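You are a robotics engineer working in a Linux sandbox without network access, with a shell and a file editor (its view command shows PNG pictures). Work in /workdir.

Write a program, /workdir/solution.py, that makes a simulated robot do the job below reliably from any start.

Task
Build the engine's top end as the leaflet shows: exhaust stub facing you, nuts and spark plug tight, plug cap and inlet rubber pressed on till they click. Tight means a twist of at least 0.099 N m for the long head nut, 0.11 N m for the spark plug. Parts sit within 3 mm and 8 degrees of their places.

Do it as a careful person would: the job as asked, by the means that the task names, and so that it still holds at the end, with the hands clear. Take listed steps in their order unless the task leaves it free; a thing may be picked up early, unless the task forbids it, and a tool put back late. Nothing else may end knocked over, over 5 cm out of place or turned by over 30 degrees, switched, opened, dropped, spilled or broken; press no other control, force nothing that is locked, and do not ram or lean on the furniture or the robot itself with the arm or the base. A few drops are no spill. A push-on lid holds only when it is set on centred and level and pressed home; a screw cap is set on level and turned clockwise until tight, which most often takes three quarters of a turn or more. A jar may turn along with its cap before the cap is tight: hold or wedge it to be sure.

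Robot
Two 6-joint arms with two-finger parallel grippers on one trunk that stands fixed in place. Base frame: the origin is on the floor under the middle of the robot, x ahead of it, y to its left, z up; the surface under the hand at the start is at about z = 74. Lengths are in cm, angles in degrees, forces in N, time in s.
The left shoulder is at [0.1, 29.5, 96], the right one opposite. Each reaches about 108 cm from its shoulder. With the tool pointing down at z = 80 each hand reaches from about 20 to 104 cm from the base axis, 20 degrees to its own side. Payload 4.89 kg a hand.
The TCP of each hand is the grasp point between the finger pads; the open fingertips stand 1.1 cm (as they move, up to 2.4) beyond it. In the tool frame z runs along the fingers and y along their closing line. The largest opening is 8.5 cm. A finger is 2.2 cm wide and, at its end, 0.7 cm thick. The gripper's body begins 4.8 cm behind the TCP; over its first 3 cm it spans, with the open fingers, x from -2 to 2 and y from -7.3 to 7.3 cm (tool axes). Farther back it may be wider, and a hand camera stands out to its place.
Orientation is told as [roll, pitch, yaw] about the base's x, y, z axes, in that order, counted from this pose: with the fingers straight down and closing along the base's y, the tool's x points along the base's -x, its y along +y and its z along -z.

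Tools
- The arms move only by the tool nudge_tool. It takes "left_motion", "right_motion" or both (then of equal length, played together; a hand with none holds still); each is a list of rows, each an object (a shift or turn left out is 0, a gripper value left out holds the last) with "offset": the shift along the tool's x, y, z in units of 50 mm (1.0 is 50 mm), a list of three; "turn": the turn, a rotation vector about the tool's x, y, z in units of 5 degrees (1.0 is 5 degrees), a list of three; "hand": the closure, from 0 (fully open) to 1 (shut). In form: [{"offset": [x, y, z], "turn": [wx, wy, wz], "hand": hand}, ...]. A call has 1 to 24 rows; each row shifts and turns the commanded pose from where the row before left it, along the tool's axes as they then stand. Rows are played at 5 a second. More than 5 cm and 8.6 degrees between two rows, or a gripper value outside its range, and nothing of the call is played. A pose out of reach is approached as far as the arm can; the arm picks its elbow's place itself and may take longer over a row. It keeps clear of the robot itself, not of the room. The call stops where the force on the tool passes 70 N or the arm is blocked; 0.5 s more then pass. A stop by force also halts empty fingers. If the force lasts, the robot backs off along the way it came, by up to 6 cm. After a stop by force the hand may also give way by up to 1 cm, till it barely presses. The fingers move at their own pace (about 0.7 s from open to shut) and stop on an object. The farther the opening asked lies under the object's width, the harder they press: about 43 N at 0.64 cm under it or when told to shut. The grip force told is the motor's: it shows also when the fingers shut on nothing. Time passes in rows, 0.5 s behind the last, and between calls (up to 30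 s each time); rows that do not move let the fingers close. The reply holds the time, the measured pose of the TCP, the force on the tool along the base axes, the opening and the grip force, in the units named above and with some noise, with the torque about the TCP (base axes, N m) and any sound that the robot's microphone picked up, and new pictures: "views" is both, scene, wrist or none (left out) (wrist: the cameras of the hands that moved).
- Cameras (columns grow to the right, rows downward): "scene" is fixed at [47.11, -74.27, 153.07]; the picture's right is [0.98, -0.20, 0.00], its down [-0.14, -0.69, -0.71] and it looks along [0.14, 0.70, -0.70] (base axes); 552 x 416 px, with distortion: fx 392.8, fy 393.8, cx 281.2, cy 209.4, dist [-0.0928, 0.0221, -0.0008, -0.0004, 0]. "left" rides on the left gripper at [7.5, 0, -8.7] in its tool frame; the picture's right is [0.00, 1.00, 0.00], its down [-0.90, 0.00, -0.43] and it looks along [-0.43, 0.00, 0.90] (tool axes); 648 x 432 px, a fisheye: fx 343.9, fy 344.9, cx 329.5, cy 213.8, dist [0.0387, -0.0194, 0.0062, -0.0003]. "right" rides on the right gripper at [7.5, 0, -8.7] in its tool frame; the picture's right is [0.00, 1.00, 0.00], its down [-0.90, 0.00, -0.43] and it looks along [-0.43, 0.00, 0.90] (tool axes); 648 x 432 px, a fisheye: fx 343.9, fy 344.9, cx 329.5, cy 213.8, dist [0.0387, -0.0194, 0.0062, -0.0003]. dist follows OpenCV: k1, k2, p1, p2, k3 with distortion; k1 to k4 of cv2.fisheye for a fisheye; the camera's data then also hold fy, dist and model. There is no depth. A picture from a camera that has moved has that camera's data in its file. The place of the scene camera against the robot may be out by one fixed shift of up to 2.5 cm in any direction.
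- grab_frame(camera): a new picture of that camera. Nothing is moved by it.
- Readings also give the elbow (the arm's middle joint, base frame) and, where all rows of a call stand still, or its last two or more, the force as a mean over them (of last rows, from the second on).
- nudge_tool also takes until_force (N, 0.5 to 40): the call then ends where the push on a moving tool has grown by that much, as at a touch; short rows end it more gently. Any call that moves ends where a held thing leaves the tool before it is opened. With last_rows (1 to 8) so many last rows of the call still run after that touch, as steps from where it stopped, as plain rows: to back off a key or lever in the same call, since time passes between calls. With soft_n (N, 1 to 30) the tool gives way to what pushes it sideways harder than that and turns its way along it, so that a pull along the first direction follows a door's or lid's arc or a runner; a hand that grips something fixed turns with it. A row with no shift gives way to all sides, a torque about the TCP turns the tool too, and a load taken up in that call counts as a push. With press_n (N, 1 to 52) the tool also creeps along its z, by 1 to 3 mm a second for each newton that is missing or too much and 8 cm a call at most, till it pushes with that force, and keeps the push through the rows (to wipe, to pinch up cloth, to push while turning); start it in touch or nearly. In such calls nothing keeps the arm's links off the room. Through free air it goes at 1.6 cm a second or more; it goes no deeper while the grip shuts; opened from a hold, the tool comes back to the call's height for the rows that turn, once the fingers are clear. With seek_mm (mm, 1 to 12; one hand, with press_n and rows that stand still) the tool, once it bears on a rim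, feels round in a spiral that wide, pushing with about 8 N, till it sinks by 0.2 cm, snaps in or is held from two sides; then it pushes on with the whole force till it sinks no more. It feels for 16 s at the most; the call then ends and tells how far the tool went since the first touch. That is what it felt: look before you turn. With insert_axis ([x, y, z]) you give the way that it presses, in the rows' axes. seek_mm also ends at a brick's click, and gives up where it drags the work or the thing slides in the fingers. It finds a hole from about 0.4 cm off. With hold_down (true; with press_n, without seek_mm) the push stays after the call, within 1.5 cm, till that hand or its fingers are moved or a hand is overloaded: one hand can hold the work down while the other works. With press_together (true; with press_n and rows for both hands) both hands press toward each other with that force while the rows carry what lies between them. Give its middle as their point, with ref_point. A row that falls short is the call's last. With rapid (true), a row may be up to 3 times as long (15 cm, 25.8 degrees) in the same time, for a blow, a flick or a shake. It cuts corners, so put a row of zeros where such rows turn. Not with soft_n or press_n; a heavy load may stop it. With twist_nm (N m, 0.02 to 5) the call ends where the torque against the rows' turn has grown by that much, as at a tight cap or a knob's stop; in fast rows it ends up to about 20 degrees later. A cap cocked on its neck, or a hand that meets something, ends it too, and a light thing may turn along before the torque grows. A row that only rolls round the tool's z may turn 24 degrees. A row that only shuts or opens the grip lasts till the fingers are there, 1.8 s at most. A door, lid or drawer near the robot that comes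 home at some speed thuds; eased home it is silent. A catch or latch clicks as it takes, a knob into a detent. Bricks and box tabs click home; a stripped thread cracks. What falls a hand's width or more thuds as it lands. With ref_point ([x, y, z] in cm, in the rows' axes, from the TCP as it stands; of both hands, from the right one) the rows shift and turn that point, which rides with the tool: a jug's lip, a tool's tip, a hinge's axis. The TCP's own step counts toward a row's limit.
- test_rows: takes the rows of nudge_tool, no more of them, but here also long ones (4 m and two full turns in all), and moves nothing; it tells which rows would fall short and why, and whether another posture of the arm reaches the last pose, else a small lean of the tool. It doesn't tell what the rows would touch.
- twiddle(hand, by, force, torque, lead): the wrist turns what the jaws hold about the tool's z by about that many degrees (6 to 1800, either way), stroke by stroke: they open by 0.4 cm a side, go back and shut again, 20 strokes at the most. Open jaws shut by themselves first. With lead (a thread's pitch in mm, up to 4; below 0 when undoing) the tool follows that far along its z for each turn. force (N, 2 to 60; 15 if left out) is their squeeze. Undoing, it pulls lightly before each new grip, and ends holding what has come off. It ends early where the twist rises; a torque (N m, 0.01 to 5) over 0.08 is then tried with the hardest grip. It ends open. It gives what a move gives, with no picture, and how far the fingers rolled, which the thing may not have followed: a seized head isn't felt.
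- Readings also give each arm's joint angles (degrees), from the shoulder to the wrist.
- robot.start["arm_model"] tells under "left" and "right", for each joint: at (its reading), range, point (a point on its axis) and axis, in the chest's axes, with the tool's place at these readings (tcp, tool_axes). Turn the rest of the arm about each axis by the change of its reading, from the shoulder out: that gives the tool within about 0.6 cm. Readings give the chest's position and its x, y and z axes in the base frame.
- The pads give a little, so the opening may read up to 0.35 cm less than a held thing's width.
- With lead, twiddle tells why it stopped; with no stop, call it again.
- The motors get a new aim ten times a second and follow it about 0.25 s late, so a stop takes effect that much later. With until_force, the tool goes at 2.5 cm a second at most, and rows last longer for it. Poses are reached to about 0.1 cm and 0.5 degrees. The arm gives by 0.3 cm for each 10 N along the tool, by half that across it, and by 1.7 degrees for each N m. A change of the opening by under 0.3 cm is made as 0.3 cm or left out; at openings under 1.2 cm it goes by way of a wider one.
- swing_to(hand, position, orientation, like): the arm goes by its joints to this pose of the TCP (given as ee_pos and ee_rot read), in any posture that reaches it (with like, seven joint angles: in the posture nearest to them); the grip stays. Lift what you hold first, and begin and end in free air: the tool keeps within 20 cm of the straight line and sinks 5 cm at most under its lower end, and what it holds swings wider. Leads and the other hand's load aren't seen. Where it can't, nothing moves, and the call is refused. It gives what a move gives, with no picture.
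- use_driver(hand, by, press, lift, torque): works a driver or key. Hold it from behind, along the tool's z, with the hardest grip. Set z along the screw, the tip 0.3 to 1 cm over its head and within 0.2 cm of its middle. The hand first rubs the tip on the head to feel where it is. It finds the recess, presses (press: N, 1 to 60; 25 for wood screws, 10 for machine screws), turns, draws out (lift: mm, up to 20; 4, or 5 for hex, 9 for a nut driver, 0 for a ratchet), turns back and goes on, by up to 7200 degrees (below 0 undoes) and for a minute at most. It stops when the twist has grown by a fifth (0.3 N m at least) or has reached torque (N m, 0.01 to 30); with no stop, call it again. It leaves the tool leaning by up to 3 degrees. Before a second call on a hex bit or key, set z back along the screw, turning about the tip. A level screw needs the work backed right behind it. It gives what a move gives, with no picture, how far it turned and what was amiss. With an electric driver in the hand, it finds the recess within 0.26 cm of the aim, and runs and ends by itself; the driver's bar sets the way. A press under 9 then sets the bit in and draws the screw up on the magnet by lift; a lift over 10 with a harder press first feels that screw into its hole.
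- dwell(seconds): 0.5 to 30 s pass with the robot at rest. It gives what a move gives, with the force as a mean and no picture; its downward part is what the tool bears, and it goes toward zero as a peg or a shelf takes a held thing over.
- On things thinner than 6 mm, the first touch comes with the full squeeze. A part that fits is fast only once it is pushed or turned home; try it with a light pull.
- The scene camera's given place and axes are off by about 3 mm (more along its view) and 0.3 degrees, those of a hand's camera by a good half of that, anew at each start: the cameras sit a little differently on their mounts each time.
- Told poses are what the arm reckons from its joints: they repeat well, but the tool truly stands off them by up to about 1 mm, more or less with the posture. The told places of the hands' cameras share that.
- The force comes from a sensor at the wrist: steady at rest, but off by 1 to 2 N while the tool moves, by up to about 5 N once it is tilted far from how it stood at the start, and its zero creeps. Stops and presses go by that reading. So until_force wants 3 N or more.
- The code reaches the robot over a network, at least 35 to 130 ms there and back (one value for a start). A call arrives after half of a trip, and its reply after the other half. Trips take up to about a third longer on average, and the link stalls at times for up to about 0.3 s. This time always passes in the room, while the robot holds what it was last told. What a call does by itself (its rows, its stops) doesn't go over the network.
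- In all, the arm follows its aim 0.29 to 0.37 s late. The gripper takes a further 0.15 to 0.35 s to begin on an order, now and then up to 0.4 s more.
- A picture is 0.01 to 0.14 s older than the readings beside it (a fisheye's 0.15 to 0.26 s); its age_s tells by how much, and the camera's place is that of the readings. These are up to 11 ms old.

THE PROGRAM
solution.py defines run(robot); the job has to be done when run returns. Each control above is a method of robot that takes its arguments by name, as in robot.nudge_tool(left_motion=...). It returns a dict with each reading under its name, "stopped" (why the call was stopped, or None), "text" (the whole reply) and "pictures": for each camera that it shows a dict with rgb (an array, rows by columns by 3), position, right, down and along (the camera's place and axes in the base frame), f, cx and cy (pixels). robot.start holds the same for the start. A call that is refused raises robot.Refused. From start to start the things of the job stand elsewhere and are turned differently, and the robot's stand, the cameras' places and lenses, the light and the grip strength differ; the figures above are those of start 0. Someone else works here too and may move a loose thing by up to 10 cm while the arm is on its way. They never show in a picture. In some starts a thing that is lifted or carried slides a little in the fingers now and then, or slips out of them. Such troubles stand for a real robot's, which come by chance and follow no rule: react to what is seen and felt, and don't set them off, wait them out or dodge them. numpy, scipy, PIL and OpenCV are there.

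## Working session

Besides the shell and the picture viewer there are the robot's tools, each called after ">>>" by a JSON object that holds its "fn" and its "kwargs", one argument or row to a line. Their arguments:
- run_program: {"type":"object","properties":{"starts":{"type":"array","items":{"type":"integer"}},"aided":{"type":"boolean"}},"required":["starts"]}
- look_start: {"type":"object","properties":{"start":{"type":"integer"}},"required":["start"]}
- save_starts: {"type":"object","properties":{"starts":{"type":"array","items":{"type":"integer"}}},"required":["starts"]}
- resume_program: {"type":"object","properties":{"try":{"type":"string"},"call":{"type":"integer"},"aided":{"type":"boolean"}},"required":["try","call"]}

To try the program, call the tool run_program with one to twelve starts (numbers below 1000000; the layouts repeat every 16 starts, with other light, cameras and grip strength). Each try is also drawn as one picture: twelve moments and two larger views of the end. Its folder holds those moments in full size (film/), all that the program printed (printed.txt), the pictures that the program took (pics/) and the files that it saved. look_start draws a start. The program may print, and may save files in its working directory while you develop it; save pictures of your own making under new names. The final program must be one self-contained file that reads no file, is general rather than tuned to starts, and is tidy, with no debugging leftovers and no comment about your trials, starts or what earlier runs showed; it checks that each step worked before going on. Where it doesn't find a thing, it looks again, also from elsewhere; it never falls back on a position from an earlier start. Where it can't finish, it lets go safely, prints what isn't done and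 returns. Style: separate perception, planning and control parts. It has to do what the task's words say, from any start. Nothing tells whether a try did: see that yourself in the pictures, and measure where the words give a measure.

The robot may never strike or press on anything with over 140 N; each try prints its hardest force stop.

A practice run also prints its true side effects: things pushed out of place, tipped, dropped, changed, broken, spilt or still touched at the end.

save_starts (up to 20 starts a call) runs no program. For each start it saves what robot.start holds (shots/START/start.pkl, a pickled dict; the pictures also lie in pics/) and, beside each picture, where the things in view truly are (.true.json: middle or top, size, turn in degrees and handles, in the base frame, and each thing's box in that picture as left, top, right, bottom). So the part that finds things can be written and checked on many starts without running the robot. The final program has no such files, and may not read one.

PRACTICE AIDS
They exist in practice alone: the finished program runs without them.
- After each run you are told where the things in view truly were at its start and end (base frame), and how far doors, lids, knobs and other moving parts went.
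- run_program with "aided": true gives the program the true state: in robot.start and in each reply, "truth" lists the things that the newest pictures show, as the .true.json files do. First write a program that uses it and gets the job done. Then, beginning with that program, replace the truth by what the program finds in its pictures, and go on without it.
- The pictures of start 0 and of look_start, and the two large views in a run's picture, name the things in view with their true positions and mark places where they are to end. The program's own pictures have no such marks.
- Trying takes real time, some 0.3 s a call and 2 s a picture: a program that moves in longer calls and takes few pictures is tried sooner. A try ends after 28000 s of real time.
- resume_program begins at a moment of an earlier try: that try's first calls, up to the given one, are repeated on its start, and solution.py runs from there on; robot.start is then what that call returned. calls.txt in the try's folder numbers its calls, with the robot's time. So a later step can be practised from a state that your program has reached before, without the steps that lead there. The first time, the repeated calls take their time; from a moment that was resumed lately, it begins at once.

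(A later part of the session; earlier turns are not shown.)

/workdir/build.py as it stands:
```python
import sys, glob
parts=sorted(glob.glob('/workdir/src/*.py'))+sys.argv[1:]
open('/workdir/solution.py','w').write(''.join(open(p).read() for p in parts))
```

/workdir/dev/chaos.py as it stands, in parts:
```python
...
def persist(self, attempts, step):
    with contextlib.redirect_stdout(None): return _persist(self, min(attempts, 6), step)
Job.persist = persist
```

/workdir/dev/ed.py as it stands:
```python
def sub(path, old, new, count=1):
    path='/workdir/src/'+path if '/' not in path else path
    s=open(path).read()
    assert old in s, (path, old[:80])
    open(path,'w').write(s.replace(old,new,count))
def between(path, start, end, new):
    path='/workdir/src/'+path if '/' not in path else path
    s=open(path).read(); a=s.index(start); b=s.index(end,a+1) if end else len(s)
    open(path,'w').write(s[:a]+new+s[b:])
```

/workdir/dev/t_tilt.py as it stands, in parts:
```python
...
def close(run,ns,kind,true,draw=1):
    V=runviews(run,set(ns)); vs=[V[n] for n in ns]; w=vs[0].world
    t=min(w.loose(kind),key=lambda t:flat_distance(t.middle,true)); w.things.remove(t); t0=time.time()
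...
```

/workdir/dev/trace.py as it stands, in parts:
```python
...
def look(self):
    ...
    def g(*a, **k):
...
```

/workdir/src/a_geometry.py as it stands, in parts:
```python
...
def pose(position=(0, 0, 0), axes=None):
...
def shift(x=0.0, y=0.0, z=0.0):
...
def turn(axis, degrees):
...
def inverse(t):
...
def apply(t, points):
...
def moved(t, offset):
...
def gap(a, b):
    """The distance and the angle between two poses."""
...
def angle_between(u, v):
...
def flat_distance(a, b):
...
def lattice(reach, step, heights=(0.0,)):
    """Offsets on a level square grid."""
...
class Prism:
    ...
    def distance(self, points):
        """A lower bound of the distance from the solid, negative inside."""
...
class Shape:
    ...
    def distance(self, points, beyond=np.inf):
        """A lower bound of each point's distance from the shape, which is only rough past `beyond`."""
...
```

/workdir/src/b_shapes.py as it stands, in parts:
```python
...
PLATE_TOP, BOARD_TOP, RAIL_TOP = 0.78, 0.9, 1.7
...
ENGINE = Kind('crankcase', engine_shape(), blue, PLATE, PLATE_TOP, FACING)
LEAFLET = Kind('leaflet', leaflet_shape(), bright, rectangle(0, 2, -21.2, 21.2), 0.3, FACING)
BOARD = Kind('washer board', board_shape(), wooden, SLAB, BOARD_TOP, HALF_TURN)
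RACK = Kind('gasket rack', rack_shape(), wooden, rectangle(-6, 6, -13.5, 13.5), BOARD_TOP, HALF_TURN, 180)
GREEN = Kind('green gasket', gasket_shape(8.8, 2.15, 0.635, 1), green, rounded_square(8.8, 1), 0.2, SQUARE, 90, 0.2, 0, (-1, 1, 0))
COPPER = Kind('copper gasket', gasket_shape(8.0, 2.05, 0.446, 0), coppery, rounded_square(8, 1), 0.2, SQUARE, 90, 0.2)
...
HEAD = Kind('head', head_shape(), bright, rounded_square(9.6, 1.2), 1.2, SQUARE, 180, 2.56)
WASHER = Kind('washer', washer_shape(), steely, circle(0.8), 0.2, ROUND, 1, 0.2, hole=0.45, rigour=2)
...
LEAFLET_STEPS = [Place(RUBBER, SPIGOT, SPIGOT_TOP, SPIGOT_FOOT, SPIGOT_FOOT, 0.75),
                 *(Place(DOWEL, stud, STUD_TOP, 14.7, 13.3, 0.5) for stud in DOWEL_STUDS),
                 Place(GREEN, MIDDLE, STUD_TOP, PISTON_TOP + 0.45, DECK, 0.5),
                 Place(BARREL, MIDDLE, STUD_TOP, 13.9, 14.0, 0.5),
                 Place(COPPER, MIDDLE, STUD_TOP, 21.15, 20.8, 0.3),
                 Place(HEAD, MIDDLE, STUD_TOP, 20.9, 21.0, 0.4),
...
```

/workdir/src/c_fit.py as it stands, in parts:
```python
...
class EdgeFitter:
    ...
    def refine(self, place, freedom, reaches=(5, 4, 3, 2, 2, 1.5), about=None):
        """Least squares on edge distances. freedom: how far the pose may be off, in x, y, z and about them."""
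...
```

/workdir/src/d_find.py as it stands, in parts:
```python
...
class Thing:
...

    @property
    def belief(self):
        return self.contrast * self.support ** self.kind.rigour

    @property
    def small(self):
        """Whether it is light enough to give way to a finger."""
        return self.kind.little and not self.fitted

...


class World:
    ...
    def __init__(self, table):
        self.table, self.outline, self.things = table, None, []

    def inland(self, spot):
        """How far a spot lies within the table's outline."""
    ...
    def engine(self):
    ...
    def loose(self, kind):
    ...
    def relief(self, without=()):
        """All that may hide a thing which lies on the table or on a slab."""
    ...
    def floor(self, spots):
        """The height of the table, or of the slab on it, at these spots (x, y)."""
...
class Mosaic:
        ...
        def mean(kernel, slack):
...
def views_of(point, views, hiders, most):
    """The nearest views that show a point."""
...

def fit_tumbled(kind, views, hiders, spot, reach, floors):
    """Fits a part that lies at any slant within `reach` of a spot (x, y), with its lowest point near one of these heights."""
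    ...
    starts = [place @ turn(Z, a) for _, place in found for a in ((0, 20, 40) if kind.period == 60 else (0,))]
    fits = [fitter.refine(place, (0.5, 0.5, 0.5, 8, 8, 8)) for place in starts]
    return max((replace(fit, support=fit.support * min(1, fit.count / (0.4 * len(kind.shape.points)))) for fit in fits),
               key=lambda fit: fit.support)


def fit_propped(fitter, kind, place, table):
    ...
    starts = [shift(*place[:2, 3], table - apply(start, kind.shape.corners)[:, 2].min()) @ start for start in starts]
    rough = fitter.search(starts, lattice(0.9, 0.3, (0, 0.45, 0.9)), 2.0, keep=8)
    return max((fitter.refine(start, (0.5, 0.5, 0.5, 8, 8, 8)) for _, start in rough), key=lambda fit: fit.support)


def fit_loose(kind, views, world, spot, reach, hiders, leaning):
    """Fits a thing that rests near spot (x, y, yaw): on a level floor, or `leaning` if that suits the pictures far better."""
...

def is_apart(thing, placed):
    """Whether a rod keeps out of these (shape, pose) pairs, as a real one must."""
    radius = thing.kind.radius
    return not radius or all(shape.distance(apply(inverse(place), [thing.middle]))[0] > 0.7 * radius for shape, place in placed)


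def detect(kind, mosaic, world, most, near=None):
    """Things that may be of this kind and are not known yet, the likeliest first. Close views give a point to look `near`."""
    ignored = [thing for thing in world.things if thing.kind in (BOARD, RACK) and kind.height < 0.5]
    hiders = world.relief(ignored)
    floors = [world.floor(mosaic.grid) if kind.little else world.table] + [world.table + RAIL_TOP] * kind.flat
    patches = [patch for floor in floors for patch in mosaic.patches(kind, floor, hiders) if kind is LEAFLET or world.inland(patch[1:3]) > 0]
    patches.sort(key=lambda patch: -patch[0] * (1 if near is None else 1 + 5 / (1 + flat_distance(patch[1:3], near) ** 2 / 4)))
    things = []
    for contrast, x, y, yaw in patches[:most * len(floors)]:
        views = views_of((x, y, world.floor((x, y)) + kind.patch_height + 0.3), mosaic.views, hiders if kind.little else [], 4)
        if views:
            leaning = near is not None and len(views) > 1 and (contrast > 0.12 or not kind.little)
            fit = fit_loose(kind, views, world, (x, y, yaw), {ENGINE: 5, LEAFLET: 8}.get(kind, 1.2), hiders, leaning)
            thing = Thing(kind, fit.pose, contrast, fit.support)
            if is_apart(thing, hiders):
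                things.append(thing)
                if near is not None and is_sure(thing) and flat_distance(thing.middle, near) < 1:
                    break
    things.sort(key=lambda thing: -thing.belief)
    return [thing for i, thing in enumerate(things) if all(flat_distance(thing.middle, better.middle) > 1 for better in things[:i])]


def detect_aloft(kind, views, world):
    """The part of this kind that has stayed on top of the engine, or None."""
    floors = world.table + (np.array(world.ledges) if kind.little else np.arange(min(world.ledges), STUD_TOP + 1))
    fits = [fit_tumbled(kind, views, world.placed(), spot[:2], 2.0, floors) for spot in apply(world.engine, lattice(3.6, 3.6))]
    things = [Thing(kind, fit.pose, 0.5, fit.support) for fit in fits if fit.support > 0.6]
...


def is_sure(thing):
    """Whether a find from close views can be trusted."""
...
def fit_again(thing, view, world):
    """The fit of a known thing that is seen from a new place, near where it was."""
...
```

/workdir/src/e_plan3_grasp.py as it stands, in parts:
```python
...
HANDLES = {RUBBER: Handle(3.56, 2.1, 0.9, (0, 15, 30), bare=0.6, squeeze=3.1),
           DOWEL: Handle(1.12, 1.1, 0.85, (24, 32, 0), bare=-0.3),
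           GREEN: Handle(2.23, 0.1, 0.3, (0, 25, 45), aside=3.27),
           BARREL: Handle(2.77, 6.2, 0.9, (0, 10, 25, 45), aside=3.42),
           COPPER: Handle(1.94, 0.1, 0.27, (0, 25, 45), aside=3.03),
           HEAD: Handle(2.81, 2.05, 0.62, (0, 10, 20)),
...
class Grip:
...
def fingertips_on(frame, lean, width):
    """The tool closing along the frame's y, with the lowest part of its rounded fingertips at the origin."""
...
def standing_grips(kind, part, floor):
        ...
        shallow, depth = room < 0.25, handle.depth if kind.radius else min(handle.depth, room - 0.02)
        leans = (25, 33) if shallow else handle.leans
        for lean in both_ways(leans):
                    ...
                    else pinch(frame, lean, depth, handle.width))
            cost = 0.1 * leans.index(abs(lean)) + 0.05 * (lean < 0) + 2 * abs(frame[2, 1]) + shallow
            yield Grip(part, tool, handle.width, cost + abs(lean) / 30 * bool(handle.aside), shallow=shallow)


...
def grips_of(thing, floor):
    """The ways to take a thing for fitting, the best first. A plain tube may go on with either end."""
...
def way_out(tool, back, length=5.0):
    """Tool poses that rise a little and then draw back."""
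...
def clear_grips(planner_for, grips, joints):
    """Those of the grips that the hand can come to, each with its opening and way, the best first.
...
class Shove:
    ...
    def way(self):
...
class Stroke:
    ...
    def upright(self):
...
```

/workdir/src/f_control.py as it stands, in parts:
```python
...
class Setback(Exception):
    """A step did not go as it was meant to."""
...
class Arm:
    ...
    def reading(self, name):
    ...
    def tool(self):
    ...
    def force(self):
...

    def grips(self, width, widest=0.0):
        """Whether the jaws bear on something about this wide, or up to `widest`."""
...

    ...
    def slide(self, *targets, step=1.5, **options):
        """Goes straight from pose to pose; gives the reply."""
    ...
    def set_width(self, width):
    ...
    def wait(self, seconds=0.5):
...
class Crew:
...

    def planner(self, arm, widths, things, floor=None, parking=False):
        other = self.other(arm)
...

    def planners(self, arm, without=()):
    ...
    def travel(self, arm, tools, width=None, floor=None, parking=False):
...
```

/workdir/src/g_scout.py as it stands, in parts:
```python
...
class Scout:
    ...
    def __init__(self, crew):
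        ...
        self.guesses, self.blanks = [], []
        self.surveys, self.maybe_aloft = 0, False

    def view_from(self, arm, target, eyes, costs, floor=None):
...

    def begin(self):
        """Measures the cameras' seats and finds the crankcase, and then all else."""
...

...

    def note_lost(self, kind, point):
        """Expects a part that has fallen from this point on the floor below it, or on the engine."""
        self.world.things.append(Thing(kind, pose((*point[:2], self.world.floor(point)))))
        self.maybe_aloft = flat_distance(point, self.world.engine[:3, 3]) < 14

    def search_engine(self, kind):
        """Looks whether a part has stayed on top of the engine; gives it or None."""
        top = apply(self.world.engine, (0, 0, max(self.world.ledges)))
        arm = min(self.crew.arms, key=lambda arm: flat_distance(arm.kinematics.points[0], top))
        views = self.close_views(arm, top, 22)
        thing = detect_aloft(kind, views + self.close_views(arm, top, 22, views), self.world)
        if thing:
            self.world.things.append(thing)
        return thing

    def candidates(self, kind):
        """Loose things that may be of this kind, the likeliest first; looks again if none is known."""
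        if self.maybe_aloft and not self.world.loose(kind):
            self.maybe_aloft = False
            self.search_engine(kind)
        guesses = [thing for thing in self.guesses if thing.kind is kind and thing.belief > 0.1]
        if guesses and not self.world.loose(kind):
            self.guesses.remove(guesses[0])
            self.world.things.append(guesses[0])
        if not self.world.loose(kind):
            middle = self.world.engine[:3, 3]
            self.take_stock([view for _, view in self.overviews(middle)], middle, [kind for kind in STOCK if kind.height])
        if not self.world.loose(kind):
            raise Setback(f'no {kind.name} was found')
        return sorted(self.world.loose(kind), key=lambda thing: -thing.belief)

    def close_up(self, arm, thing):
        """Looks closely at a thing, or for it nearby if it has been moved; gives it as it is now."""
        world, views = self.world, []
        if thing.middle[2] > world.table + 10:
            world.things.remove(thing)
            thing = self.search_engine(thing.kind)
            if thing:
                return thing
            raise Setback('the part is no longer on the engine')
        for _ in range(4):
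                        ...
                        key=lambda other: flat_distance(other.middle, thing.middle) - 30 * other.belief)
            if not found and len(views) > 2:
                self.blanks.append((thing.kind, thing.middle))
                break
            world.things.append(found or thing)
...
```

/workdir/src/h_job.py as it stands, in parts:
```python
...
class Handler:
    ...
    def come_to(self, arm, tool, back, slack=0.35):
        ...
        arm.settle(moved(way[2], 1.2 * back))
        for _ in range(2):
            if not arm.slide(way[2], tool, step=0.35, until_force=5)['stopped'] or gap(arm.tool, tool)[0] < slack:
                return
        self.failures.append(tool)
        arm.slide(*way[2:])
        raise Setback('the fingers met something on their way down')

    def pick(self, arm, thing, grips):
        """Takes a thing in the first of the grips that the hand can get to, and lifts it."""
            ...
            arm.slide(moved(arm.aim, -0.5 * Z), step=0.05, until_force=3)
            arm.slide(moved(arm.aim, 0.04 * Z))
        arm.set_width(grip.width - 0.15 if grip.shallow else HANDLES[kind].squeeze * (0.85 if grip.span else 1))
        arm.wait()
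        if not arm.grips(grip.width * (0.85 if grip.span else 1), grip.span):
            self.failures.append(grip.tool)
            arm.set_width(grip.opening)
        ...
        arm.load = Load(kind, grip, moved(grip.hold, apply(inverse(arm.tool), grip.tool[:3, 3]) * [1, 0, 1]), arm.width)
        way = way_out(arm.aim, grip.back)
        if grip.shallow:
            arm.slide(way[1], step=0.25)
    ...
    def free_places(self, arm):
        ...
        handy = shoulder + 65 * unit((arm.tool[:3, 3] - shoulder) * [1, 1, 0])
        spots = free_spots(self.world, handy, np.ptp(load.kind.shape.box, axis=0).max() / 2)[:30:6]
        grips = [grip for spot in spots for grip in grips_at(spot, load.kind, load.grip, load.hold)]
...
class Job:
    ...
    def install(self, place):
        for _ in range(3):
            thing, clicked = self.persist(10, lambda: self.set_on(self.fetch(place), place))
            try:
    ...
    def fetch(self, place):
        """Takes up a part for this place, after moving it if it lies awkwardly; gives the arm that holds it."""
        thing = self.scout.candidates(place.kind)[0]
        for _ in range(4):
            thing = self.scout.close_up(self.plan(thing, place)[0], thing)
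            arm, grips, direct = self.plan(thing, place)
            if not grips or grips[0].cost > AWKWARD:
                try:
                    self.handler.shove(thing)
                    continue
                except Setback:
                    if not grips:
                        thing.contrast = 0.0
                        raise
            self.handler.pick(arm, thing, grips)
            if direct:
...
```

```bash
cd /workdir && cat > /tmp/e.py <<'E'
exec(open('/workdir/dev/ed.py').read())
sub('b_shapes.py','''    @property
    def little(self):
        return np.ptp(self.shape.box, axis=0).max() < 7
''','''    @property
    def size(self):
        return np.ptp(self.shape.box, axis=0).max()

    @property
    def little(self):
        return self.size < 7
''')
sub('h_job.py',"np.ptp(load.kind.shape.box, axis=0).max() / 2)","load.kind.size / 2)")
sub('d_find.py',"        self.table, self.outline, self.things = table, None, []\n","        self.table, self.outline, self.things = table, None, []\n        self.falls = {}  # for each kind, from where a part of it last fell\n")
sub('d_find.py','''    fits = [fitter.refine(place, (0.5, 0.5, 0.5, 8, 8, 8)) for place in starts]
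    return max((replace(fit, support=fit.support * min(1, fit.count / (0.4 * len(kind.shape.points)))) for fit in fits),
               key=lambda fit: fit.support)
''','''    return free_fit(fitter, starts)
''')
sub('d_find.py','''def fit_tumbled(''','''def free_fit(fitter, starts):
    """The best fit that grows from these poses with no way of resting assumed; one that shows few edges counts less."""
    fits = [fitter.refine(place, (0.5, 0.5, 0.5, 8, 8, 8)) for place in starts]
    return max((replace(fit, support=fit.support * min(1, fit.count / (0.4 * len(fitter.shape.points)))) for fit in fits),
               key=lambda fit: fit.support)


def fit_tumbled(''')
sub('d_find.py','''    rough = fitter.search(starts, lattice(0.9, 0.3, (0, 0.45, 0.9)), 2.0, keep=8)
    return max((fitter.refine(start, (0.5, 0.5, 0.5, 8, 8, 8)) for _, start in rough), key=lambda fit: fit.support)
''','''    return free_fit(fitter, [start for _, start in fitter.search(starts, lattice(0.9, 0.3, (0, 0.45, 0.9)), 2.0, keep=8)])
''')
between('d_find.py','def is_apart(','def detect_aloft(','''def is_apart(thing, placed):
    """Whether a part keeps out of these (shape, pose) pairs, as a real one must."""
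    points = apply(thing.pose, thing.kind.shape.points[::3])
    return not thing.kind.height or all(np.mean(shape.distance(apply(inverse(place), points), 1) < -0.2) < 0.12 for shape, place in placed)


def detect(kind, mosaic, world, most, near=None):
    """Things that may be of this kind and are not known yet, the likeliest first. Close views give a point to look `near`."""
    slabs = world.loose(BOARD) + world.loose(RACK)
    hiders = world.relief(slabs if kind.height < 0.5 else [])
    layers = [(world.floor(mosaic.grid) if kind.little else world.table, hiders)]
    if kind.flat or kind.little and kind in world.falls:
        layers.append((world.table + RAIL_TOP, world.relief(slabs + world.loose(HEAD) * (kind in world.falls))))
    patches = [patch for layer in layers for patch in mosaic.patches(kind, *layer) if kind is LEAFLET or world.inland(patch[1:3]) > 0]
    patches.sort(key=lambda patch: -patch[0] * (1 if near is None else 1 + 5 / (1 + flat_distance(patch[1:3], near) ** 2 / 4)))
    things = []
    for contrast, x, y, yaw in patches[:most * len(layers)]:
        point = x, y, world.floor((x, y)) + kind.patch_height + 0.3
        views = views_of(point, mosaic.views, layers[-1][1] if kind.little else [], 4)
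        if views:
            leaning = near is not None and len(views) > 1 and (contrast > 0.12 or not kind.little)
            fit = fit_loose(kind, views, world, (x, y, yaw), {ENGINE: 5, LEAFLET: 8}.get(kind, 1.2), hiders, leaning)
            thing = Thing(kind, fit.pose, contrast, fit.support)
            if is_apart(thing, hiders):
                things.append(thing)
                if near is not None and is_sure(thing) and flat_distance(thing.middle, near) < 1:
                    break
    things.sort(key=lambda thing: -thing.belief)
    return [thing for i, thing in enumerate(things) if all(flat_distance(thing.middle, better.middle) > 1 for better in things[:i])]


''')
sub('g_scout.py',"        self.surveys, self.maybe_aloft = 0, False\n","        self.surveys = 0\n        self.searches = {}  # for each kind, how often it has been searched for since it last fell\n")
sub('g_scout.py',"    def begin(self):",'''    def comb(self, point):
        """Closer views that cover the table round a point."""
        offsets, views = lattice(12, 4, (0, 4, 8)), []
        for target in (*point[:2], self.world.table) + lattice(16, 16) @ turn(Z, 30 * self.surveys)[:3, :3]:
            if self.world.inland(target) > 0:
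                with contextlib.suppress(Setback):
                    eyes = target + 26 * Z + offsets
                    views.append(self.view_from(self.crew.nearest(point), target, eyes, np.linalg.norm(offsets, axis=1) / 10))
        return views

    def begin(self):''')
between('g_scout.py','    def note_lost(','    def close_up(','''    def note_lost(self, kind, point):
        """Expects a part that has fallen from this point on the floor below it."""
        self.world.things.append(Thing(kind, pose((*point[:2], self.world.floor(point)))))
        self.world.falls[kind], self.searches[kind] = point, 0
        self.guesses = [thing for thing in self.guesses if thing.kind is not kind]

    def give_up(self, thing):
        """Forgets a find that has come to nothing, and thinks less of later finds at its spot."""
        self.world.things = [other for other in self.world.things if other is not thing]
        self.blanks.append((thing.kind, thing.middle))

    def search_engine(self, kind):
        """Looks whether a part has stayed on top of the engine; gives it or None."""
        top = apply(self.world.engine, (0, 0, max(self.world.ledges)))
        views = self.close_views(self.crew.nearest(top), top, 22)
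        thing = detect_aloft(kind, views + self.close_views(self.crew.nearest(top), top, 22, views), self.world)
        if thing:
            self.world.things.append(thing)
        return thing

    def search(self, kind):
        """Looks for a part all over the table, or every third time on the engine if it fell near that."""
        middle, count = self.world.engine[:3, 3], self.searches.get(kind, 0)
        point = self.world.falls.get(kind, middle)
        self.searches[kind] = count + 1
        if count % 3 == 1 and flat_distance(point, middle) < 14:
            self.search_engine(kind)
        else:
            views = [view for _, view in self.overviews(middle)] + self.comb(middle if count % 3 else point)
            self.take_stock(views, middle, [kind for kind in STOCK if kind.height])

    def likeliest(self, kind):
        """The loose thing that is most likely of this kind; searches if none is known."""
        while not self.world.loose(kind):
            guesses = [thing for thing in self.guesses if thing.kind is kind]
            if guesses:
                self.guesses.remove(guesses[0])
                self.world.things.append(guesses[0])
            elif self.searches.get(kind, 0) < 5:
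                self.search(kind)
            else:
                raise Setback(f'no {kind.name} was found')
        return max(self.world.loose(kind), key=lambda thing: thing.belief)

''')
sub('g_scout.py','''            if not found and len(views) > 2:
                self.blanks.append((thing.kind, thing.middle))
                break''','''            if not found and len(views) > 2:
                self.give_up(thing)
                break''')
sub('f_control.py','''    def planner(self, arm, widths''','''    def nearest(self, point):
        return min(self.arms, key=lambda arm: flat_distance(arm.kinematics.points[0], point))

    def planner(self, arm, widths''')
sub('f_control.py','''    def grips(self, width, widest''','''    @property
    def leans(self):
        """Whether the last reply told that a link of the arm bore on something."""
        return 'leant on' in self.link.readings['text']

    def grips(self, width, widest''')
sub('h_job.py','''        for _ in range(2):
            if not arm.slide(way[2], tool, step=0.35, until_force=5)['stopped'] or gap(arm.tool, tool)[0] < slack:
                return
''','''        for _ in range(2):
            if arm.leans:
                break
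            if not arm.slide(way[2], tool, step=0.35, until_force=5)['stopped'] or gap(arm.tool, tool)[0] < slack:
                return
''')
sub('h_job.py','''    def pick(self, arm''','''    def misses(self, thing):
        """The failed tool poses at this thing."""
        return [tool for tool in self.failures if np.linalg.norm(tool[:3, 3] - thing.middle) < thing.kind.size / 2 + 2.5]

    def pick(self, arm''')
sub('h_job.py','''        thing = self.scout.candidates(place.kind)[0]
''','''        thing = self.scout.likeliest(place.kind)
''')
sub('h_job.py','''            if not grips or grips[0].cost > AWKWARD:
                try:
                    self.handler.shove(thing)
                    continue
                except Setback:
                    if not grips:
                        thing.contrast = 0.0
                        raise
''','''            misses = len(self.handler.misses(thing))
            if not grips or grips[0].cost > AWKWARD or misses % 4 == 3:
                with contextlib.suppress(Setback):
                    self.handler.shove(thing)
                    continue
            if not grips or misses % 6 == 5:
                self.handler.failures.append(pose(thing.middle))
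                self.scout.give_up(thing)
                raise Setback(f'the {thing.kind.name} cannot be taken there')
''')
sub('h_job.py',"self.persist(10, lambda","self.persist(25, lambda")
sub('/workdir/dev/chaos.py',"min(attempts, 6)","min(attempts, 12)")
E
python3 /tmp/e.py; python3 dev/lint.py | grep -v "unused local"; sed -i 's/w=vs\[0\].world$/w=vs[0].world; w.falls[kind]=true/' dev/t_tilt.py
cat > dev/x31.py <<'E'


def run(robot):
    job = _S['job'] = Job(robot); job.scout.begin(); world, crew, H = job.world, job.crew, job.handler
    arm = crew.arms[1]
    thing = job.scout.close_up(arm, job.scout.likeliest(WASHER))
    grips = clear_grips(crew.planners(arm, [thing]), grips_of(thing, float(world.floor(thing.middle))), arm.joints)
    H.pick(arm, thing, grips); thing = H.put_down(arm, H.free_places(arm))
    def attempt(lean, dx, sink, roll=0, gentle=0.15):
        nonlocal thing
        for _ in range(3):
            try: thing = job.scout.close_up(arm, thing); break
            except Setback: thing = job.scout.likeliest(WASHER)
        part = upright((*thing.pose[:2, 3], world.table), 0)
        opts = [Grip(part, fingertips_on(part @ turn(Z, yaw) @ shift(dx, 0, 0.2) @ turn(X, roll), lean, 1.6), 1.6, 0.0) for yaw in range(0, 360, 30)]
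        grips = clear_grips(crew.planners(arm, [thing]), opts, arm.joints)
        if not grips: return 'nogrip'
        grip = grips[crew.travel(arm, (way_out(g.tool, g.back)[-1] for g in grips), grips[0].opening)]
        seen = fit_again(thing, arm.look(), world).pose @ inverse(thing.pose)
        H.come_to(arm, seen @ grip.tool, grip.back)
        arm.slide(moved(arm.aim, -0.6 * Z), step=0.05, until_force=3); z0 = arm.tool[2, 3]
        arm.slide(moved(arm.aim, -sink * Z)); f0 = arm.force[2]
        arm.set_width(1.6 - gentle); arm.wait(); out = 'F%.0f dz%.2f w%.2f g%.1f F%.0f' % (f0, arm.tool[2, 3] - z0, arm.width, arm.reading('grasp_force'), arm.force[2])
        low = arm.aim
        arm.slide(moved(low, (0.5 + sink) * Z), step=0.25); arm.set_width(0); out += ' -> %.2f' % arm.width
        if arm.width > 1: arm.slide(moved(low, (0.15 + sink) * Z))
        arm.set_width(3.0); arm.slide(*way_out(arm.aim, grip.back)[2:])
        return out
    for a in VARIANTS:
        try: print(a, attempt(*a))
        except Setback as e: print(a, e)
VARIANTS = [(lean, 0, sink) for sink in (-0.04, 0.12, 0.35) for lean in (12, 25, 40, 55)] + [(lean, dx, 0.12) for lean in (25, 40) for dx in (-0.3, 0.3)] + [(0, 0, 0.3), (0, 0, 0)]
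E
python3 build.py dev/trace.py dev/x31.py
```

```text
lone attr self.readings.update
lone attr kind.yaws.stop
lone attr self.steps.pop
lines 2416 longest 141
```

>>> {"fn": "run_program", "kwargs": {
  "starts": [46],
  "aided": true
}}

```text
start 46: the program ran to its end; ended at 691 s after 404 calls; force stops 1, the hardest at 70 N; side effects: none; picture: runs/031_start46/film.png
truly, at the start (base frame, cm): green base gasket middle [72.9, 11.4, 75.8], turned -95.0 degrees; copper head gasket middle [74.1, 25.3, 75.8], turned -95.0 degrees; cylinder barrel middle [46.8, -2.9, 77.4], turned -128.0 degrees; cylinder head middle [48.4, 26.0, 75.3], turned 37.0 degrees; dowel sleeve middle [56.8, 2.2, 74.8], turned -152.0 degrees; dowel sleeve middle [52.7, -16.4, 74.8], turned -54.0 degrees; head washer middle [54.6, -34.6, 75.8], turned -95.0 degrees; head washer middle [54.1, -40.1, 75.8], turned -95.0 degrees; head washer middle [53.6, -45.6, 75.8], turned -95.0 degrees; head washer middle [53.1, -51.1, 75.8], turned -95.0 degrees; long head nut middle [63.8, -23.1, 74.6], turned -104.0 degrees; long head nut middle [74.8, -16.8, 74.6], turned -108.0 degrees; long head nut middle [75.4, -5.7, 74.6], turned -31.0 degrees; long head nut middle [44.4, -18.5, 74.6], turned -52.0 degrees; spark plug middle [41.7, -33.8, 75.0], turned -63.0 degrees; red plug cap middle [45.1, -44.0, 75.9], turned -148.0 degrees
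truly, at the end (base frame, cm): green base gasket middle [72.9, 11.4, 75.8], turned -95.0 degrees; copper head gasket middle [74.1, 25.3, 75.8], turned -95.0 degrees; cylinder barrel middle [46.8, -2.9, 77.4], turned -128.0 degrees; cylinder head middle [48.4, 26.0, 75.3], turned 37.0 degrees; dowel sleeve middle [56.8, 2.2, 74.8], turned -152.0 degrees; dowel sleeve middle [52.7, -16.4, 74.8], turned -54.0 degrees; head washer middle [54.6, -34.6, 75.8], turned -95.0 degrees; head washer middle [54.1, -40.1, 75.8], turned -95.0 degrees; head washer middle [53.6, -45.6, 75.8], turned -95.0 degrees; head washer middle [64.4, -63.5, 74.1], turned -22.0 degrees; long head nut middle [63.8, -23.1, 74.6], turned -104.0 degrees; long head nut middle [74.8, -16.8, 74.6], turned -108.0 degrees; long head nut middle [44.4, -18.5, 74.6], turned -52.0 degrees; spark plug middle [41.7, -33.8, 75.0], turned -63.0 degrees; red plug cap middle [44.8, -43.6, 75.9], turned 118.0 degrees; inlet rubber middle [85.6, -49.3, 75.5], turned -164.0 degrees
(12, 0, -0.04) F0 dz0.20 w1.41 g0.2 F4 -> 0.00
(25, 0, -0.04) F0 dz0.21 w1.44 g0.1 F0 -> 0.00
(40, 0, -0.04) F1 dz0.09 w1.44 g0.4 F3 -> 0.00
(55, 0, -0.04) F2 dz0.05 w1.48 g0.1 F4 -> 0.00
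(12, 0, 0.12) F2 dz0.05 w1.56 g2.9 F4 -> 1.56
(25, 0, 0.12) F3 dz0.10 w1.48 g1.4 F4 -> 0.00
(40, 0, 0.12) F2 dz0.04 w1.52 g0.1 F5 -> 0.00
(55, 0, 0.12) F5 dz0.04 w1.31 g0.0 F7 -> 0.00
(12, 0, 0.35) F7 dz0.08 w1.56 g3.9 F0 -> 1.56
(25, 0, 0.35) F9 dz0.11 w1.31 g6.7 F10 -> 0.00
(40, 0, 0.35) F8 dz0.04 w1.41 g0.2 F10 -> 0.00
(55, 0, 0.35) F13 dz0.06 w1.48 g2.1 F12 -> 0.00
(25, -0.3, 0.12) F2 dz0.22 w1.08 g0.1 F8 -> 0.00
(25, 0.3, 0.12) F3 dz0.03 w1.48 g7.6 F5 -> 0.47
(40, -0.3, 0.12) F4 dz0.05 w1.60 g7.0 F3 -> 0.00
(40, 0.3, 0.12) F4 dz0.05 w1.48 g1.3 F5 -> 0.00
(0, 0, 0.3) F7 dz0.24 w1.12 g1.7 F13 -> 0.00
(0, 0, 0) F-0 dz0.22 w1.41 g0.5 F5 -> 0.00
```

```bash
cd /workdir && cat > /tmp/e.py <<'E'
exec(open('/workdir/dev/ed.py').read())
p='/workdir/dev/x31.py'
sub(p,"def attempt(lean, dx, sink, roll=0, gentle=0.15):","def attempt(lean, dx, sink, two=0, roll=0, gentle=0.15):")
sub(p,"        arm.set_width(1.6 - gentle); arm.wait();","        if two: arm.set_width(1.85); arm.aim = arm.aim\n        arm.set_width(1.6 - gentle); arm.wait();")
sub(p,"step=0.25); arm.set_width(0);","step=0.25); (arm.width > 1.5) and arm.set_width(0);")
sub(p,"out = 'F%.0f dz%.2f w%.2f g%.1f F%.0f' % (f0, arm.tool[2, 3] - z0, arm.width, arm.reading('grasp_force'), arm.force[2])","out = '%.2f %.2f g%.0f' % (arm.tool[2, 3] - z0, arm.width, arm.reading('grasp_force'))")
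between(p,"    for a in VARIANTS:",None,'''    for lean in (5, 10, 16, 25):
        for two in (0, 1):
            out = []
            for dx, sink in ((0, 0.12), (0, 0.3), (-0.2, 0.12), (-0.2, 0.3)):
                try: out.append(attempt(lean, dx, sink, two))
                except Setback as e: out.append(str(e)[:20])
            print(lean, two, ' | '.join(out))
''')
E
python3 /tmp/e.py; python3 build.py dev/trace.py dev/x31.py
```

```text
(no output)
```

>>> {"fn": "run_program", "kwargs": {
  "starts": [46,48]
}}

```text
start 46: the program ran to its end; ended at 1178 s after 713 calls; force stops 0; side effects: none; picture: runs/032_start46/film.png
truly, at the start (base frame, cm): green base gasket middle [72.9, 11.4, 75.8], turned -95.0 degrees; copper head gasket middle [74.1, 25.3, 75.8], turned -95.0 degrees; cylinder barrel middle [46.8, -2.9, 77.4], turned -128.0 degrees; cylinder head middle [48.4, 26.0, 75.3], turned 37.0 degrees; dowel sleeve middle [56.8, 2.2, 74.8], turned -152.0 degrees; dowel sleeve middle [52.7, -16.4, 74.8], turned -54.0 degrees; head washer middle [54.6, -34.6, 75.8], turned -95.0 degrees; head washer middle [54.1, -40.1, 75.8], turned -95.0 degrees; head washer middle [53.6, -45.6, 75.8], turned -95.0 degrees; head washer middle [53.1, -51.1, 75.8], turned -95.0 degrees; long head nut middle [63.8, -23.1, 74.6], turned -104.0 degrees; long head nut middle [74.8, -16.8, 74.6], turned -108.0 degrees; long head nut middle [75.4, -5.7, 74.6], turned -31.0 degrees; long head nut middle [44.4, -18.5, 74.6], turned -52.0 degrees; spark plug middle [41.7, -33.8, 75.0], turned -63.0 degrees; red plug cap middle [45.1, -44.0, 75.9], turned -148.0 degrees
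truly, at the end (base frame, cm): green base gasket middle [72.9, 11.4, 75.8], turned -95.0 degrees; copper head gasket middle [74.1, 25.3, 75.8], turned -95.0 degrees; cylinder barrel middle [46.8, -2.9, 77.4], turned -128.0 degrees; cylinder head middle [48.4, 26.0, 75.3], turned 37.0 degrees; dowel sleeve middle [56.8, 2.2, 74.8], turned -152.0 degrees; dowel sleeve middle [52.7, -16.4, 74.8], turned -54.0 degrees; head washer middle [81.8, -40.1, 74.1], turned -58.0 degrees; head washer middle [54.1, -40.1, 75.8], turned -95.0 degrees; head washer middle [53.6, -45.6, 75.8], turned -95.0 degrees; head washer middle [53.1, -51.1, 75.8], turned -95.0 degrees; long head nut middle [63.8, -23.1, 74.6], turned -104.0 degrees; long head nut middle [74.8, -16.8, 74.6], turned -108.0 degrees; long head nut middle [75.4, -5.7, 74.6], turned -31.0 degrees; long head nut middle [44.4, -18.5, 74.6], turned -52.0 degrees; spark plug middle [41.7, -33.8, 75.0], turned -63.0 degrees; red plug cap middle [45.1, -44.0, 75.9], turned -147.0 degrees
5 0 0.20 1.44 g0 -> 1.44 | 0.23 1.12 g1 -> 1.41 | 0.20 1.41 g1 -> 1.41 | 0.17 1.44 g0 -> 1.41
5 1 0.25 1.48 g0 -> 1.48 | 0.23 1.16 g2 -> 1.48 | 0.25 1.23 g0 -> 0.00 | 0.20 1.44 g0 -> 1.44
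10 0 0.19 1.44 g0 -> 1.44 | 0.06 1.56 g12 -> 1.56 | 0.07 1.81 g20 -> 0.00 | 0.05 1.56 g4 -> 1.56
10 1 0.18 1.41 g0 -> 1.41 | 0.05 1.56 g2 -> 1.56 | 0.05 1.81 g21 -> 1.81 | 0.07 1.56 g2 -> 1.56
16 0 0.23 1.44 g0 -> 1.44 | 0.06 1.56 g2 -> 1.56 | 0.09 1.77 g20 -> 1.48 | 0.07 1.56 g2 -> 1.56
16 1 0.20 1.27 g2 -> 0.00 | 0.06 1.56 g8 -> 1.56 | 0.24 1.44 g0 -> 1.44 | 0.08 1.56 g2 -> 1.56
25 0 0.15 1.27 g0 -> 0.00 | 0.08 1.56 g13 -> 1.56 | 0.20 1.48 g0 -> 1.48 | 0.25 1.41 g0 -> 1.41
25 1 0.06 1.56 g3 -> 1.56 | 0.04 1.56 g3 -> 1.56 | 0.06 1.56 g7 -> 1.56 | 0.05 1.56 g5 -> 1.56

start 48: the program ran to its end; ended at 1127 s after 714 calls; force stops 0; side effects: none; picture: runs/032_start48/film.png
truly, at the start (base frame, cm): green base gasket middle [76.5, 23.3, 75.8], turned -76.0 degrees; copper head gasket middle [73.1, 36.9, 75.8], turned -76.0 degrees; cylinder barrel middle [54.4, 16.9, 77.4], turned -113.0 degrees; cylinder head middle [55.7, 35.2, 75.3], turned 46.0 degrees; dowel sleeve middle [78.3, -27.1, 75.7], turned 19.0 degrees; dowel sleeve middle [45.9, -21.7, 74.8], turned 155.0 degrees; head washer middle [67.4, -27.7, 75.8], turned -82.0 degrees; head washer middle [68.2, -33.2, 75.8], turned -82.0 degrees; head washer middle [69.0, -38.6, 75.8], turned -82.0 degrees; head washer middle [69.8, -44.1, 75.8], turned -82.0 degrees; long head nut middle [50.8, -21.2, 74.6], turned 38.0 degrees; long head nut middle [78.8, -5.7, 74.6], turned -177.0 degrees; long head nut middle [56.9, -8.5, 74.6], turned 151.0 degrees; long head nut middle [83.3, -4.0, 74.6], turned 151.0 degrees; spark plug middle [60.9, 2.5, 75.0], turned 165.0 degrees; red plug cap middle [59.4, -40.5, 75.9], turned -47.0 degrees
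truly, at the end (base frame, cm): green base gasket middle [76.5, 23.3, 75.8], turned -76.0 degrees; copper head gasket middle [73.1, 36.9, 75.8], turned -76.0 degrees; cylinder barrel middle [54.4, 16.9, 77.4], turned -113.0 degrees; cylinder head middle [55.7, 35.2, 75.3], turned 46.0 degrees; dowel sleeve middle [78.3, -27.1, 75.7], turned 19.0 degrees; dowel sleeve middle [45.9, -21.7, 74.8], turned 155.0 degrees; head washer middle [67.4, -27.7, 75.8], turned -82.0 degrees; head washer middle [68.2, -33.2, 75.8], turned -82.0 degrees; head washer middle [75.1, -57.3, 74.1], turned -91.0 degrees; head washer middle [69.8, -44.1, 75.8], turned -82.0 degrees; long head nut middle [50.8, -21.2, 74.6], turned 38.0 degrees; long head nut middle [78.8, -5.7, 74.6], turned -177.0 degrees; long head nut middle [56.9, -8.5, 74.6], turned 151.0 degrees; long head nut middle [83.3, -4.0, 74.6], turned 151.0 degrees; spark plug middle [60.9, 2.5, 75.0], turned 165.0 degrees; red plug cap middle [54.0, -41.1, 75.0], turned 13.0 degrees
5 0 0.25 1.28 g0 -> 1.28 | 0.18 1.44 g0 -> 1.44 | 0.16 1.44 g0 -> 1.40 | 0.20 1.40 g0 -> 1.40
5 1 0.05 1.56 g6 -> 1.52 | 0.18 1.32 g5 -> 0.00 | 0.22 1.28 g2 -> 0.00 | 0.17 1.36 g5 -> 1.28
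10 0 0.05 1.56 g4 -> 1.56 | 0.07 1.56 g2 -> 1.56 | 0.08 1.56 g20 -> 1.56 | 0.04 1.56 g2 -> 1.56
10 1 0.09 1.56 g10 -> 1.56 | 0.07 1.56 g4 -> 1.56 | 0.06 1.56 g15 -> 1.56 | 0.05 1.56 g12 -> 1.56
16 0 0.07 1.56 g2 -> 1.56 | 0.08 1.56 g18 -> 1.56 | 0.07 1.56 g4 -> 1.56 | 0.07 1.56 g16 -> 1.56
16 1 0.06 1.56 g4 -> 1.56 | 0.06 1.56 g11 -> 1.56 | 0.06 1.56 g3 -> 1.56 | 0.08 1.56 g1 -> 1.56
25 0 0.07 1.56 g2 -> 1.56 | 0.08 1.56 g3 -> 1.56 | 0.20 1.24 g1 -> 0.00 | 0.22 1.48 g0 -> 1.48
25 1 0.07 1.48 g0 -> 1.48 | 0.07 1.48 g0 -> 1.48 | 0.23 1.16 g0 -> 1.44 | 0.08 1.44 g0 -> 1.44
```

```bash
cd /workdir && cat > /tmp/e.py <<'E'
exec(open('/workdir/dev/ed.py').read())
sub('e_plan3_grasp.py',"leans = (25, 33) if shallow else handle.leans","leans = (13, 18, 26) if shallow else handle.leans")
sub('e_plan3_grasp.py',"cost = 0.1 * leans.index(abs(lean)) +","cost = (0.1 + 0.2 * shallow) * leans.index(abs(lean)) +")
sub('h_job.py','''            arm.slide(moved(arm.aim, 0.04 * Z))
        arm.set_width(grip.width - 0.15 if grip.shallow else HANDLES[kind].squeeze * (0.85 if grip.span else 1))
        arm.wait()
        if not arm.grips(grip.width * (0.85 if grip.span else 1), grip.span):
''','''            arm.slide(moved(arm.aim, -0.3 * Z))
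        arm.set_width(grip.width - 0.15 if grip.shallow else HANDLES[kind].squeeze * (0.85 if grip.span else 1))
        arm.wait()
        if not arm.grips(grip.width * (0.85 if grip.span else 1), grip.span) or grip.shallow and arm.width < grip.width - 0.09:
''')
sub('h_job.py','''        way = way_out(arm.aim, grip.back)
        if grip.shallow:''','''        way = way_out(arm.tool if grip.shallow else arm.aim, grip.back)
        if grip.shallow:''')
E
python3 /tmp/e.py
cat > dev/x32.py <<'E'


def run(robot):
    job = _S['job'] = Job(robot); job.scout.begin(); world, crew, H = job.world, job.crew, job.handler
    for kind, n in ((GREEN, 5), (COPPER, 5), (WASHER, 4)):
        thing = job.scout.likeliest(kind); place = [p for p in LEAFLET_STEPS if p.kind is kind][0]; out = []
        for i in range(n + 1):
            try:
                if i == n - 1:
                    m = thing.middle; H.shove(thing); m2 = thing.middle
                    thing = job.scout.close_up(job.plan(thing, place)[0], thing); out.append('shove %s got %s' % (m2 - m, thing.middle - m))
                thing = job.scout.close_up(job.plan(thing, place)[0], thing)
                arm, grips, direct = job.plan(thing, place)
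                H.pick(arm, thing, grips); out.append('%d/%.2f' % (angle_between(arm.tool[:3, 2], -Z), arm.width))
                thing = H.put_down(arm, H.free_places(arm))
            except Setback as e:
                out.append(str(e)[:30]); job.free_hands(); thing = job.scout.likeliest(kind)
        print(kind.name, ' | '.join(out))
E
python3 build.py dev/trace.py dev/x32.py
```

```text
(no output)
```

>>> {"fn": "run_program", "kwargs": {
  "starts": [46,48],
  "aided": true
}}

```text
start 46: the program ran to its end; ended at 1013 s after 476 calls; force stops 0; side effects: none; picture: runs/033_start46/film.png
truly, at the start (base frame, cm): green base gasket middle [72.9, 11.4, 75.8], turned -95.0 degrees; copper head gasket middle [74.1, 25.3, 75.8], turned -95.0 degrees; cylinder barrel middle [46.8, -2.9, 77.4], turned -128.0 degrees; cylinder head middle [48.4, 26.0, 75.3], turned 37.0 degrees; dowel sleeve middle [56.8, 2.2, 74.8], turned -152.0 degrees; dowel sleeve middle [52.7, -16.4, 74.8], turned -54.0 degrees; head washer middle [54.6, -34.6, 75.8], turned -95.0 degrees; head washer middle [54.1, -40.1, 75.8], turned -95.0 degrees; head washer middle [53.6, -45.6, 75.8], turned -95.0 degrees; head washer middle [53.1, -51.1, 75.8], turned -95.0 degrees; long head nut middle [63.8, -23.1, 74.6], turned -104.0 degrees; long head nut middle [74.8, -16.8, 74.6], turned -108.0 degrees; long head nut middle [75.4, -5.7, 74.6], turned -31.0 degrees; long head nut middle [44.4, -18.5, 74.6], turned -52.0 degrees; spark plug middle [41.7, -33.8, 75.0], turned -63.0 degrees; red plug cap middle [45.1, -44.0, 75.9], turned -148.0 degrees
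truly, at the end (base frame, cm): green base gasket middle [55.5, 12.7, 74.1], turned -139.0 degrees; copper head gasket middle [85.3, 26.3, 74.6], turned -49.0 degrees; cylinder barrel middle [46.8, -2.9, 77.4], turned -128.0 degrees; cylinder head middle [48.4, 26.0, 75.3], turned 37.0 degrees; dowel sleeve middle [56.8, 2.2, 74.8], turned -152.0 degrees; head washer middle [54.6, -34.6, 75.8], turned -95.0 degrees; head washer middle [62.2, -65.5, 74.1], turned -135.0 degrees; head washer middle [53.6, -45.6, 75.8], turned -95.0 degrees; head washer middle [53.1, -51.1, 75.8], turned -95.0 degrees; long head nut middle [63.8, -23.1, 74.6], turned -104.0 degrees; long head nut middle [74.8, -16.8, 74.6], turned -108.0 degrees; long head nut middle [75.4, -5.7, 74.6], turned -31.0 degrees; red plug cap middle [45.1, -44.0, 75.9], turned -148.0 degrees; inlet rubber middle [85.6, -49.3, 75.5], turned -164.0 degrees; engine parts board middle [57.8, -43.5, 75.2], turned -95.0 degrees
green gasket 0/2.24 | 13/2.24 | 12/2.24 | 12/2.24 | shove [-2.7  2.8  0. ] got [-2.59  2.54 -0.09] | 13/2.24 | 13/2.24
copper gasket 0/1.96 | the left arm has no free way | 0/1.96 | 13/1.92 | 13/1.96 | shove [-3.5  2.1  0. ] got [-2.65  1.87  0.02] | 13/1.96 | the left arm has no free way | 5/1.96 | the left arm has no free way
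washer 14/1.56 | the fingers missed the washer | 13/1.56 | shove [-3.23 -2.43  0.  ] got [-2.96 -2.19 -0.06] | the fingers missed the washer | 12/1.56

start 48: the program ran to its end; ended at 919 s after 456 calls; force stops 0; side effects: none; picture: runs/033_start48/film.png
truly, at the start (base frame, cm): green base gasket middle [76.5, 23.3, 75.8], turned -76.0 degrees; copper head gasket middle [73.1, 36.9, 75.8], turned -76.0 degrees; cylinder barrel middle [54.4, 16.9, 77.4], turned -113.0 degrees; cylinder head middle [55.7, 35.2, 75.3], turned 46.0 degrees; dowel sleeve middle [78.3, -27.1, 75.7], turned 19.0 degrees; dowel sleeve middle [45.9, -21.7, 74.8], turned 155.0 degrees; head washer middle [67.4, -27.7, 75.8], turned -82.0 degrees; head washer middle [68.2, -33.2, 75.8], turned -82.0 degrees; head washer middle [69.0, -38.6, 75.8], turned -82.0 degrees; head washer middle [69.8, -44.1, 75.8], turned -82.0 degrees; long head nut middle [50.8, -21.2, 74.6], turned 38.0 degrees; long head nut middle [78.8, -5.7, 74.6], turned -177.0 degrees; long head nut middle [56.9, -8.5, 74.6], turned 151.0 degrees; long head nut middle [83.3, -4.0, 74.6], turned 151.0 degrees; spark plug middle [60.9, 2.5, 75.0], turned 165.0 degrees; red plug cap middle [59.4, -40.5, 75.9], turned -47.0 degrees
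truly, at the end (base frame, cm): green base gasket middle [92.1, 35.6, 74.1], turned -31.0 degrees; copper head gasket middle [83.7, 3.3, 74.1], turned 158.0 degrees; cylinder barrel middle [54.4, 16.9, 77.4], turned -113.0 degrees; cylinder head middle [55.7, 35.2, 75.3], turned 46.0 degrees; dowel sleeve middle [78.3, -27.1, 75.7], turned 19.0 degrees; dowel sleeve middle [45.9, -21.7, 74.8], turned 155.0 degrees; head washer middle [67.4, -27.7, 75.8], turned -82.0 degrees; head washer middle [68.2, -33.2, 75.8], turned -82.0 degrees; head washer middle [72.7, -57.7, 74.1], turned -107.0 degrees; head washer middle [69.8, -44.1, 75.8], turned -82.0 degrees; long head nut middle [50.8, -21.2, 74.6], turned 38.0 degrees; long head nut middle [78.8, -5.7, 74.6], turned -177.0 degrees; long head nut middle [56.9, -8.5, 74.6], turned 151.0 degrees; long head nut middle [83.3, -4.0, 74.6], turned 151.0 degrees; spark plug middle [60.9, 2.5, 75.0], turned 165.0 degrees; red plug cap middle [50.9, -41.7, 75.0], turned -168.0 degrees
green gasket 0/2.24 | 12/2.24 | the green gasket slipped out | 13/2.24 | shove [-2.82  2.88  0.  ] got [-2.61  2.74 -0.08] | 12/2.24 | 13/2.24
copper gasket 0/1.96 | the left arm has no free way | 0/1.96 | 12/1.96 | 12/1.92 | the left arm has no free way | shove [2.8  2.88 0.  ] got [2.65 2.17 0.03] | the copper gasket slipped out | the fingers missed the copper 
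washer 25/1.56 | the fingers missed the washer | the fingers missed the washer | shove [0.46 3.9  0.  ] got [ 0.41  3.62 -0.01] | the fingers missed the washer | 13/1.56
```

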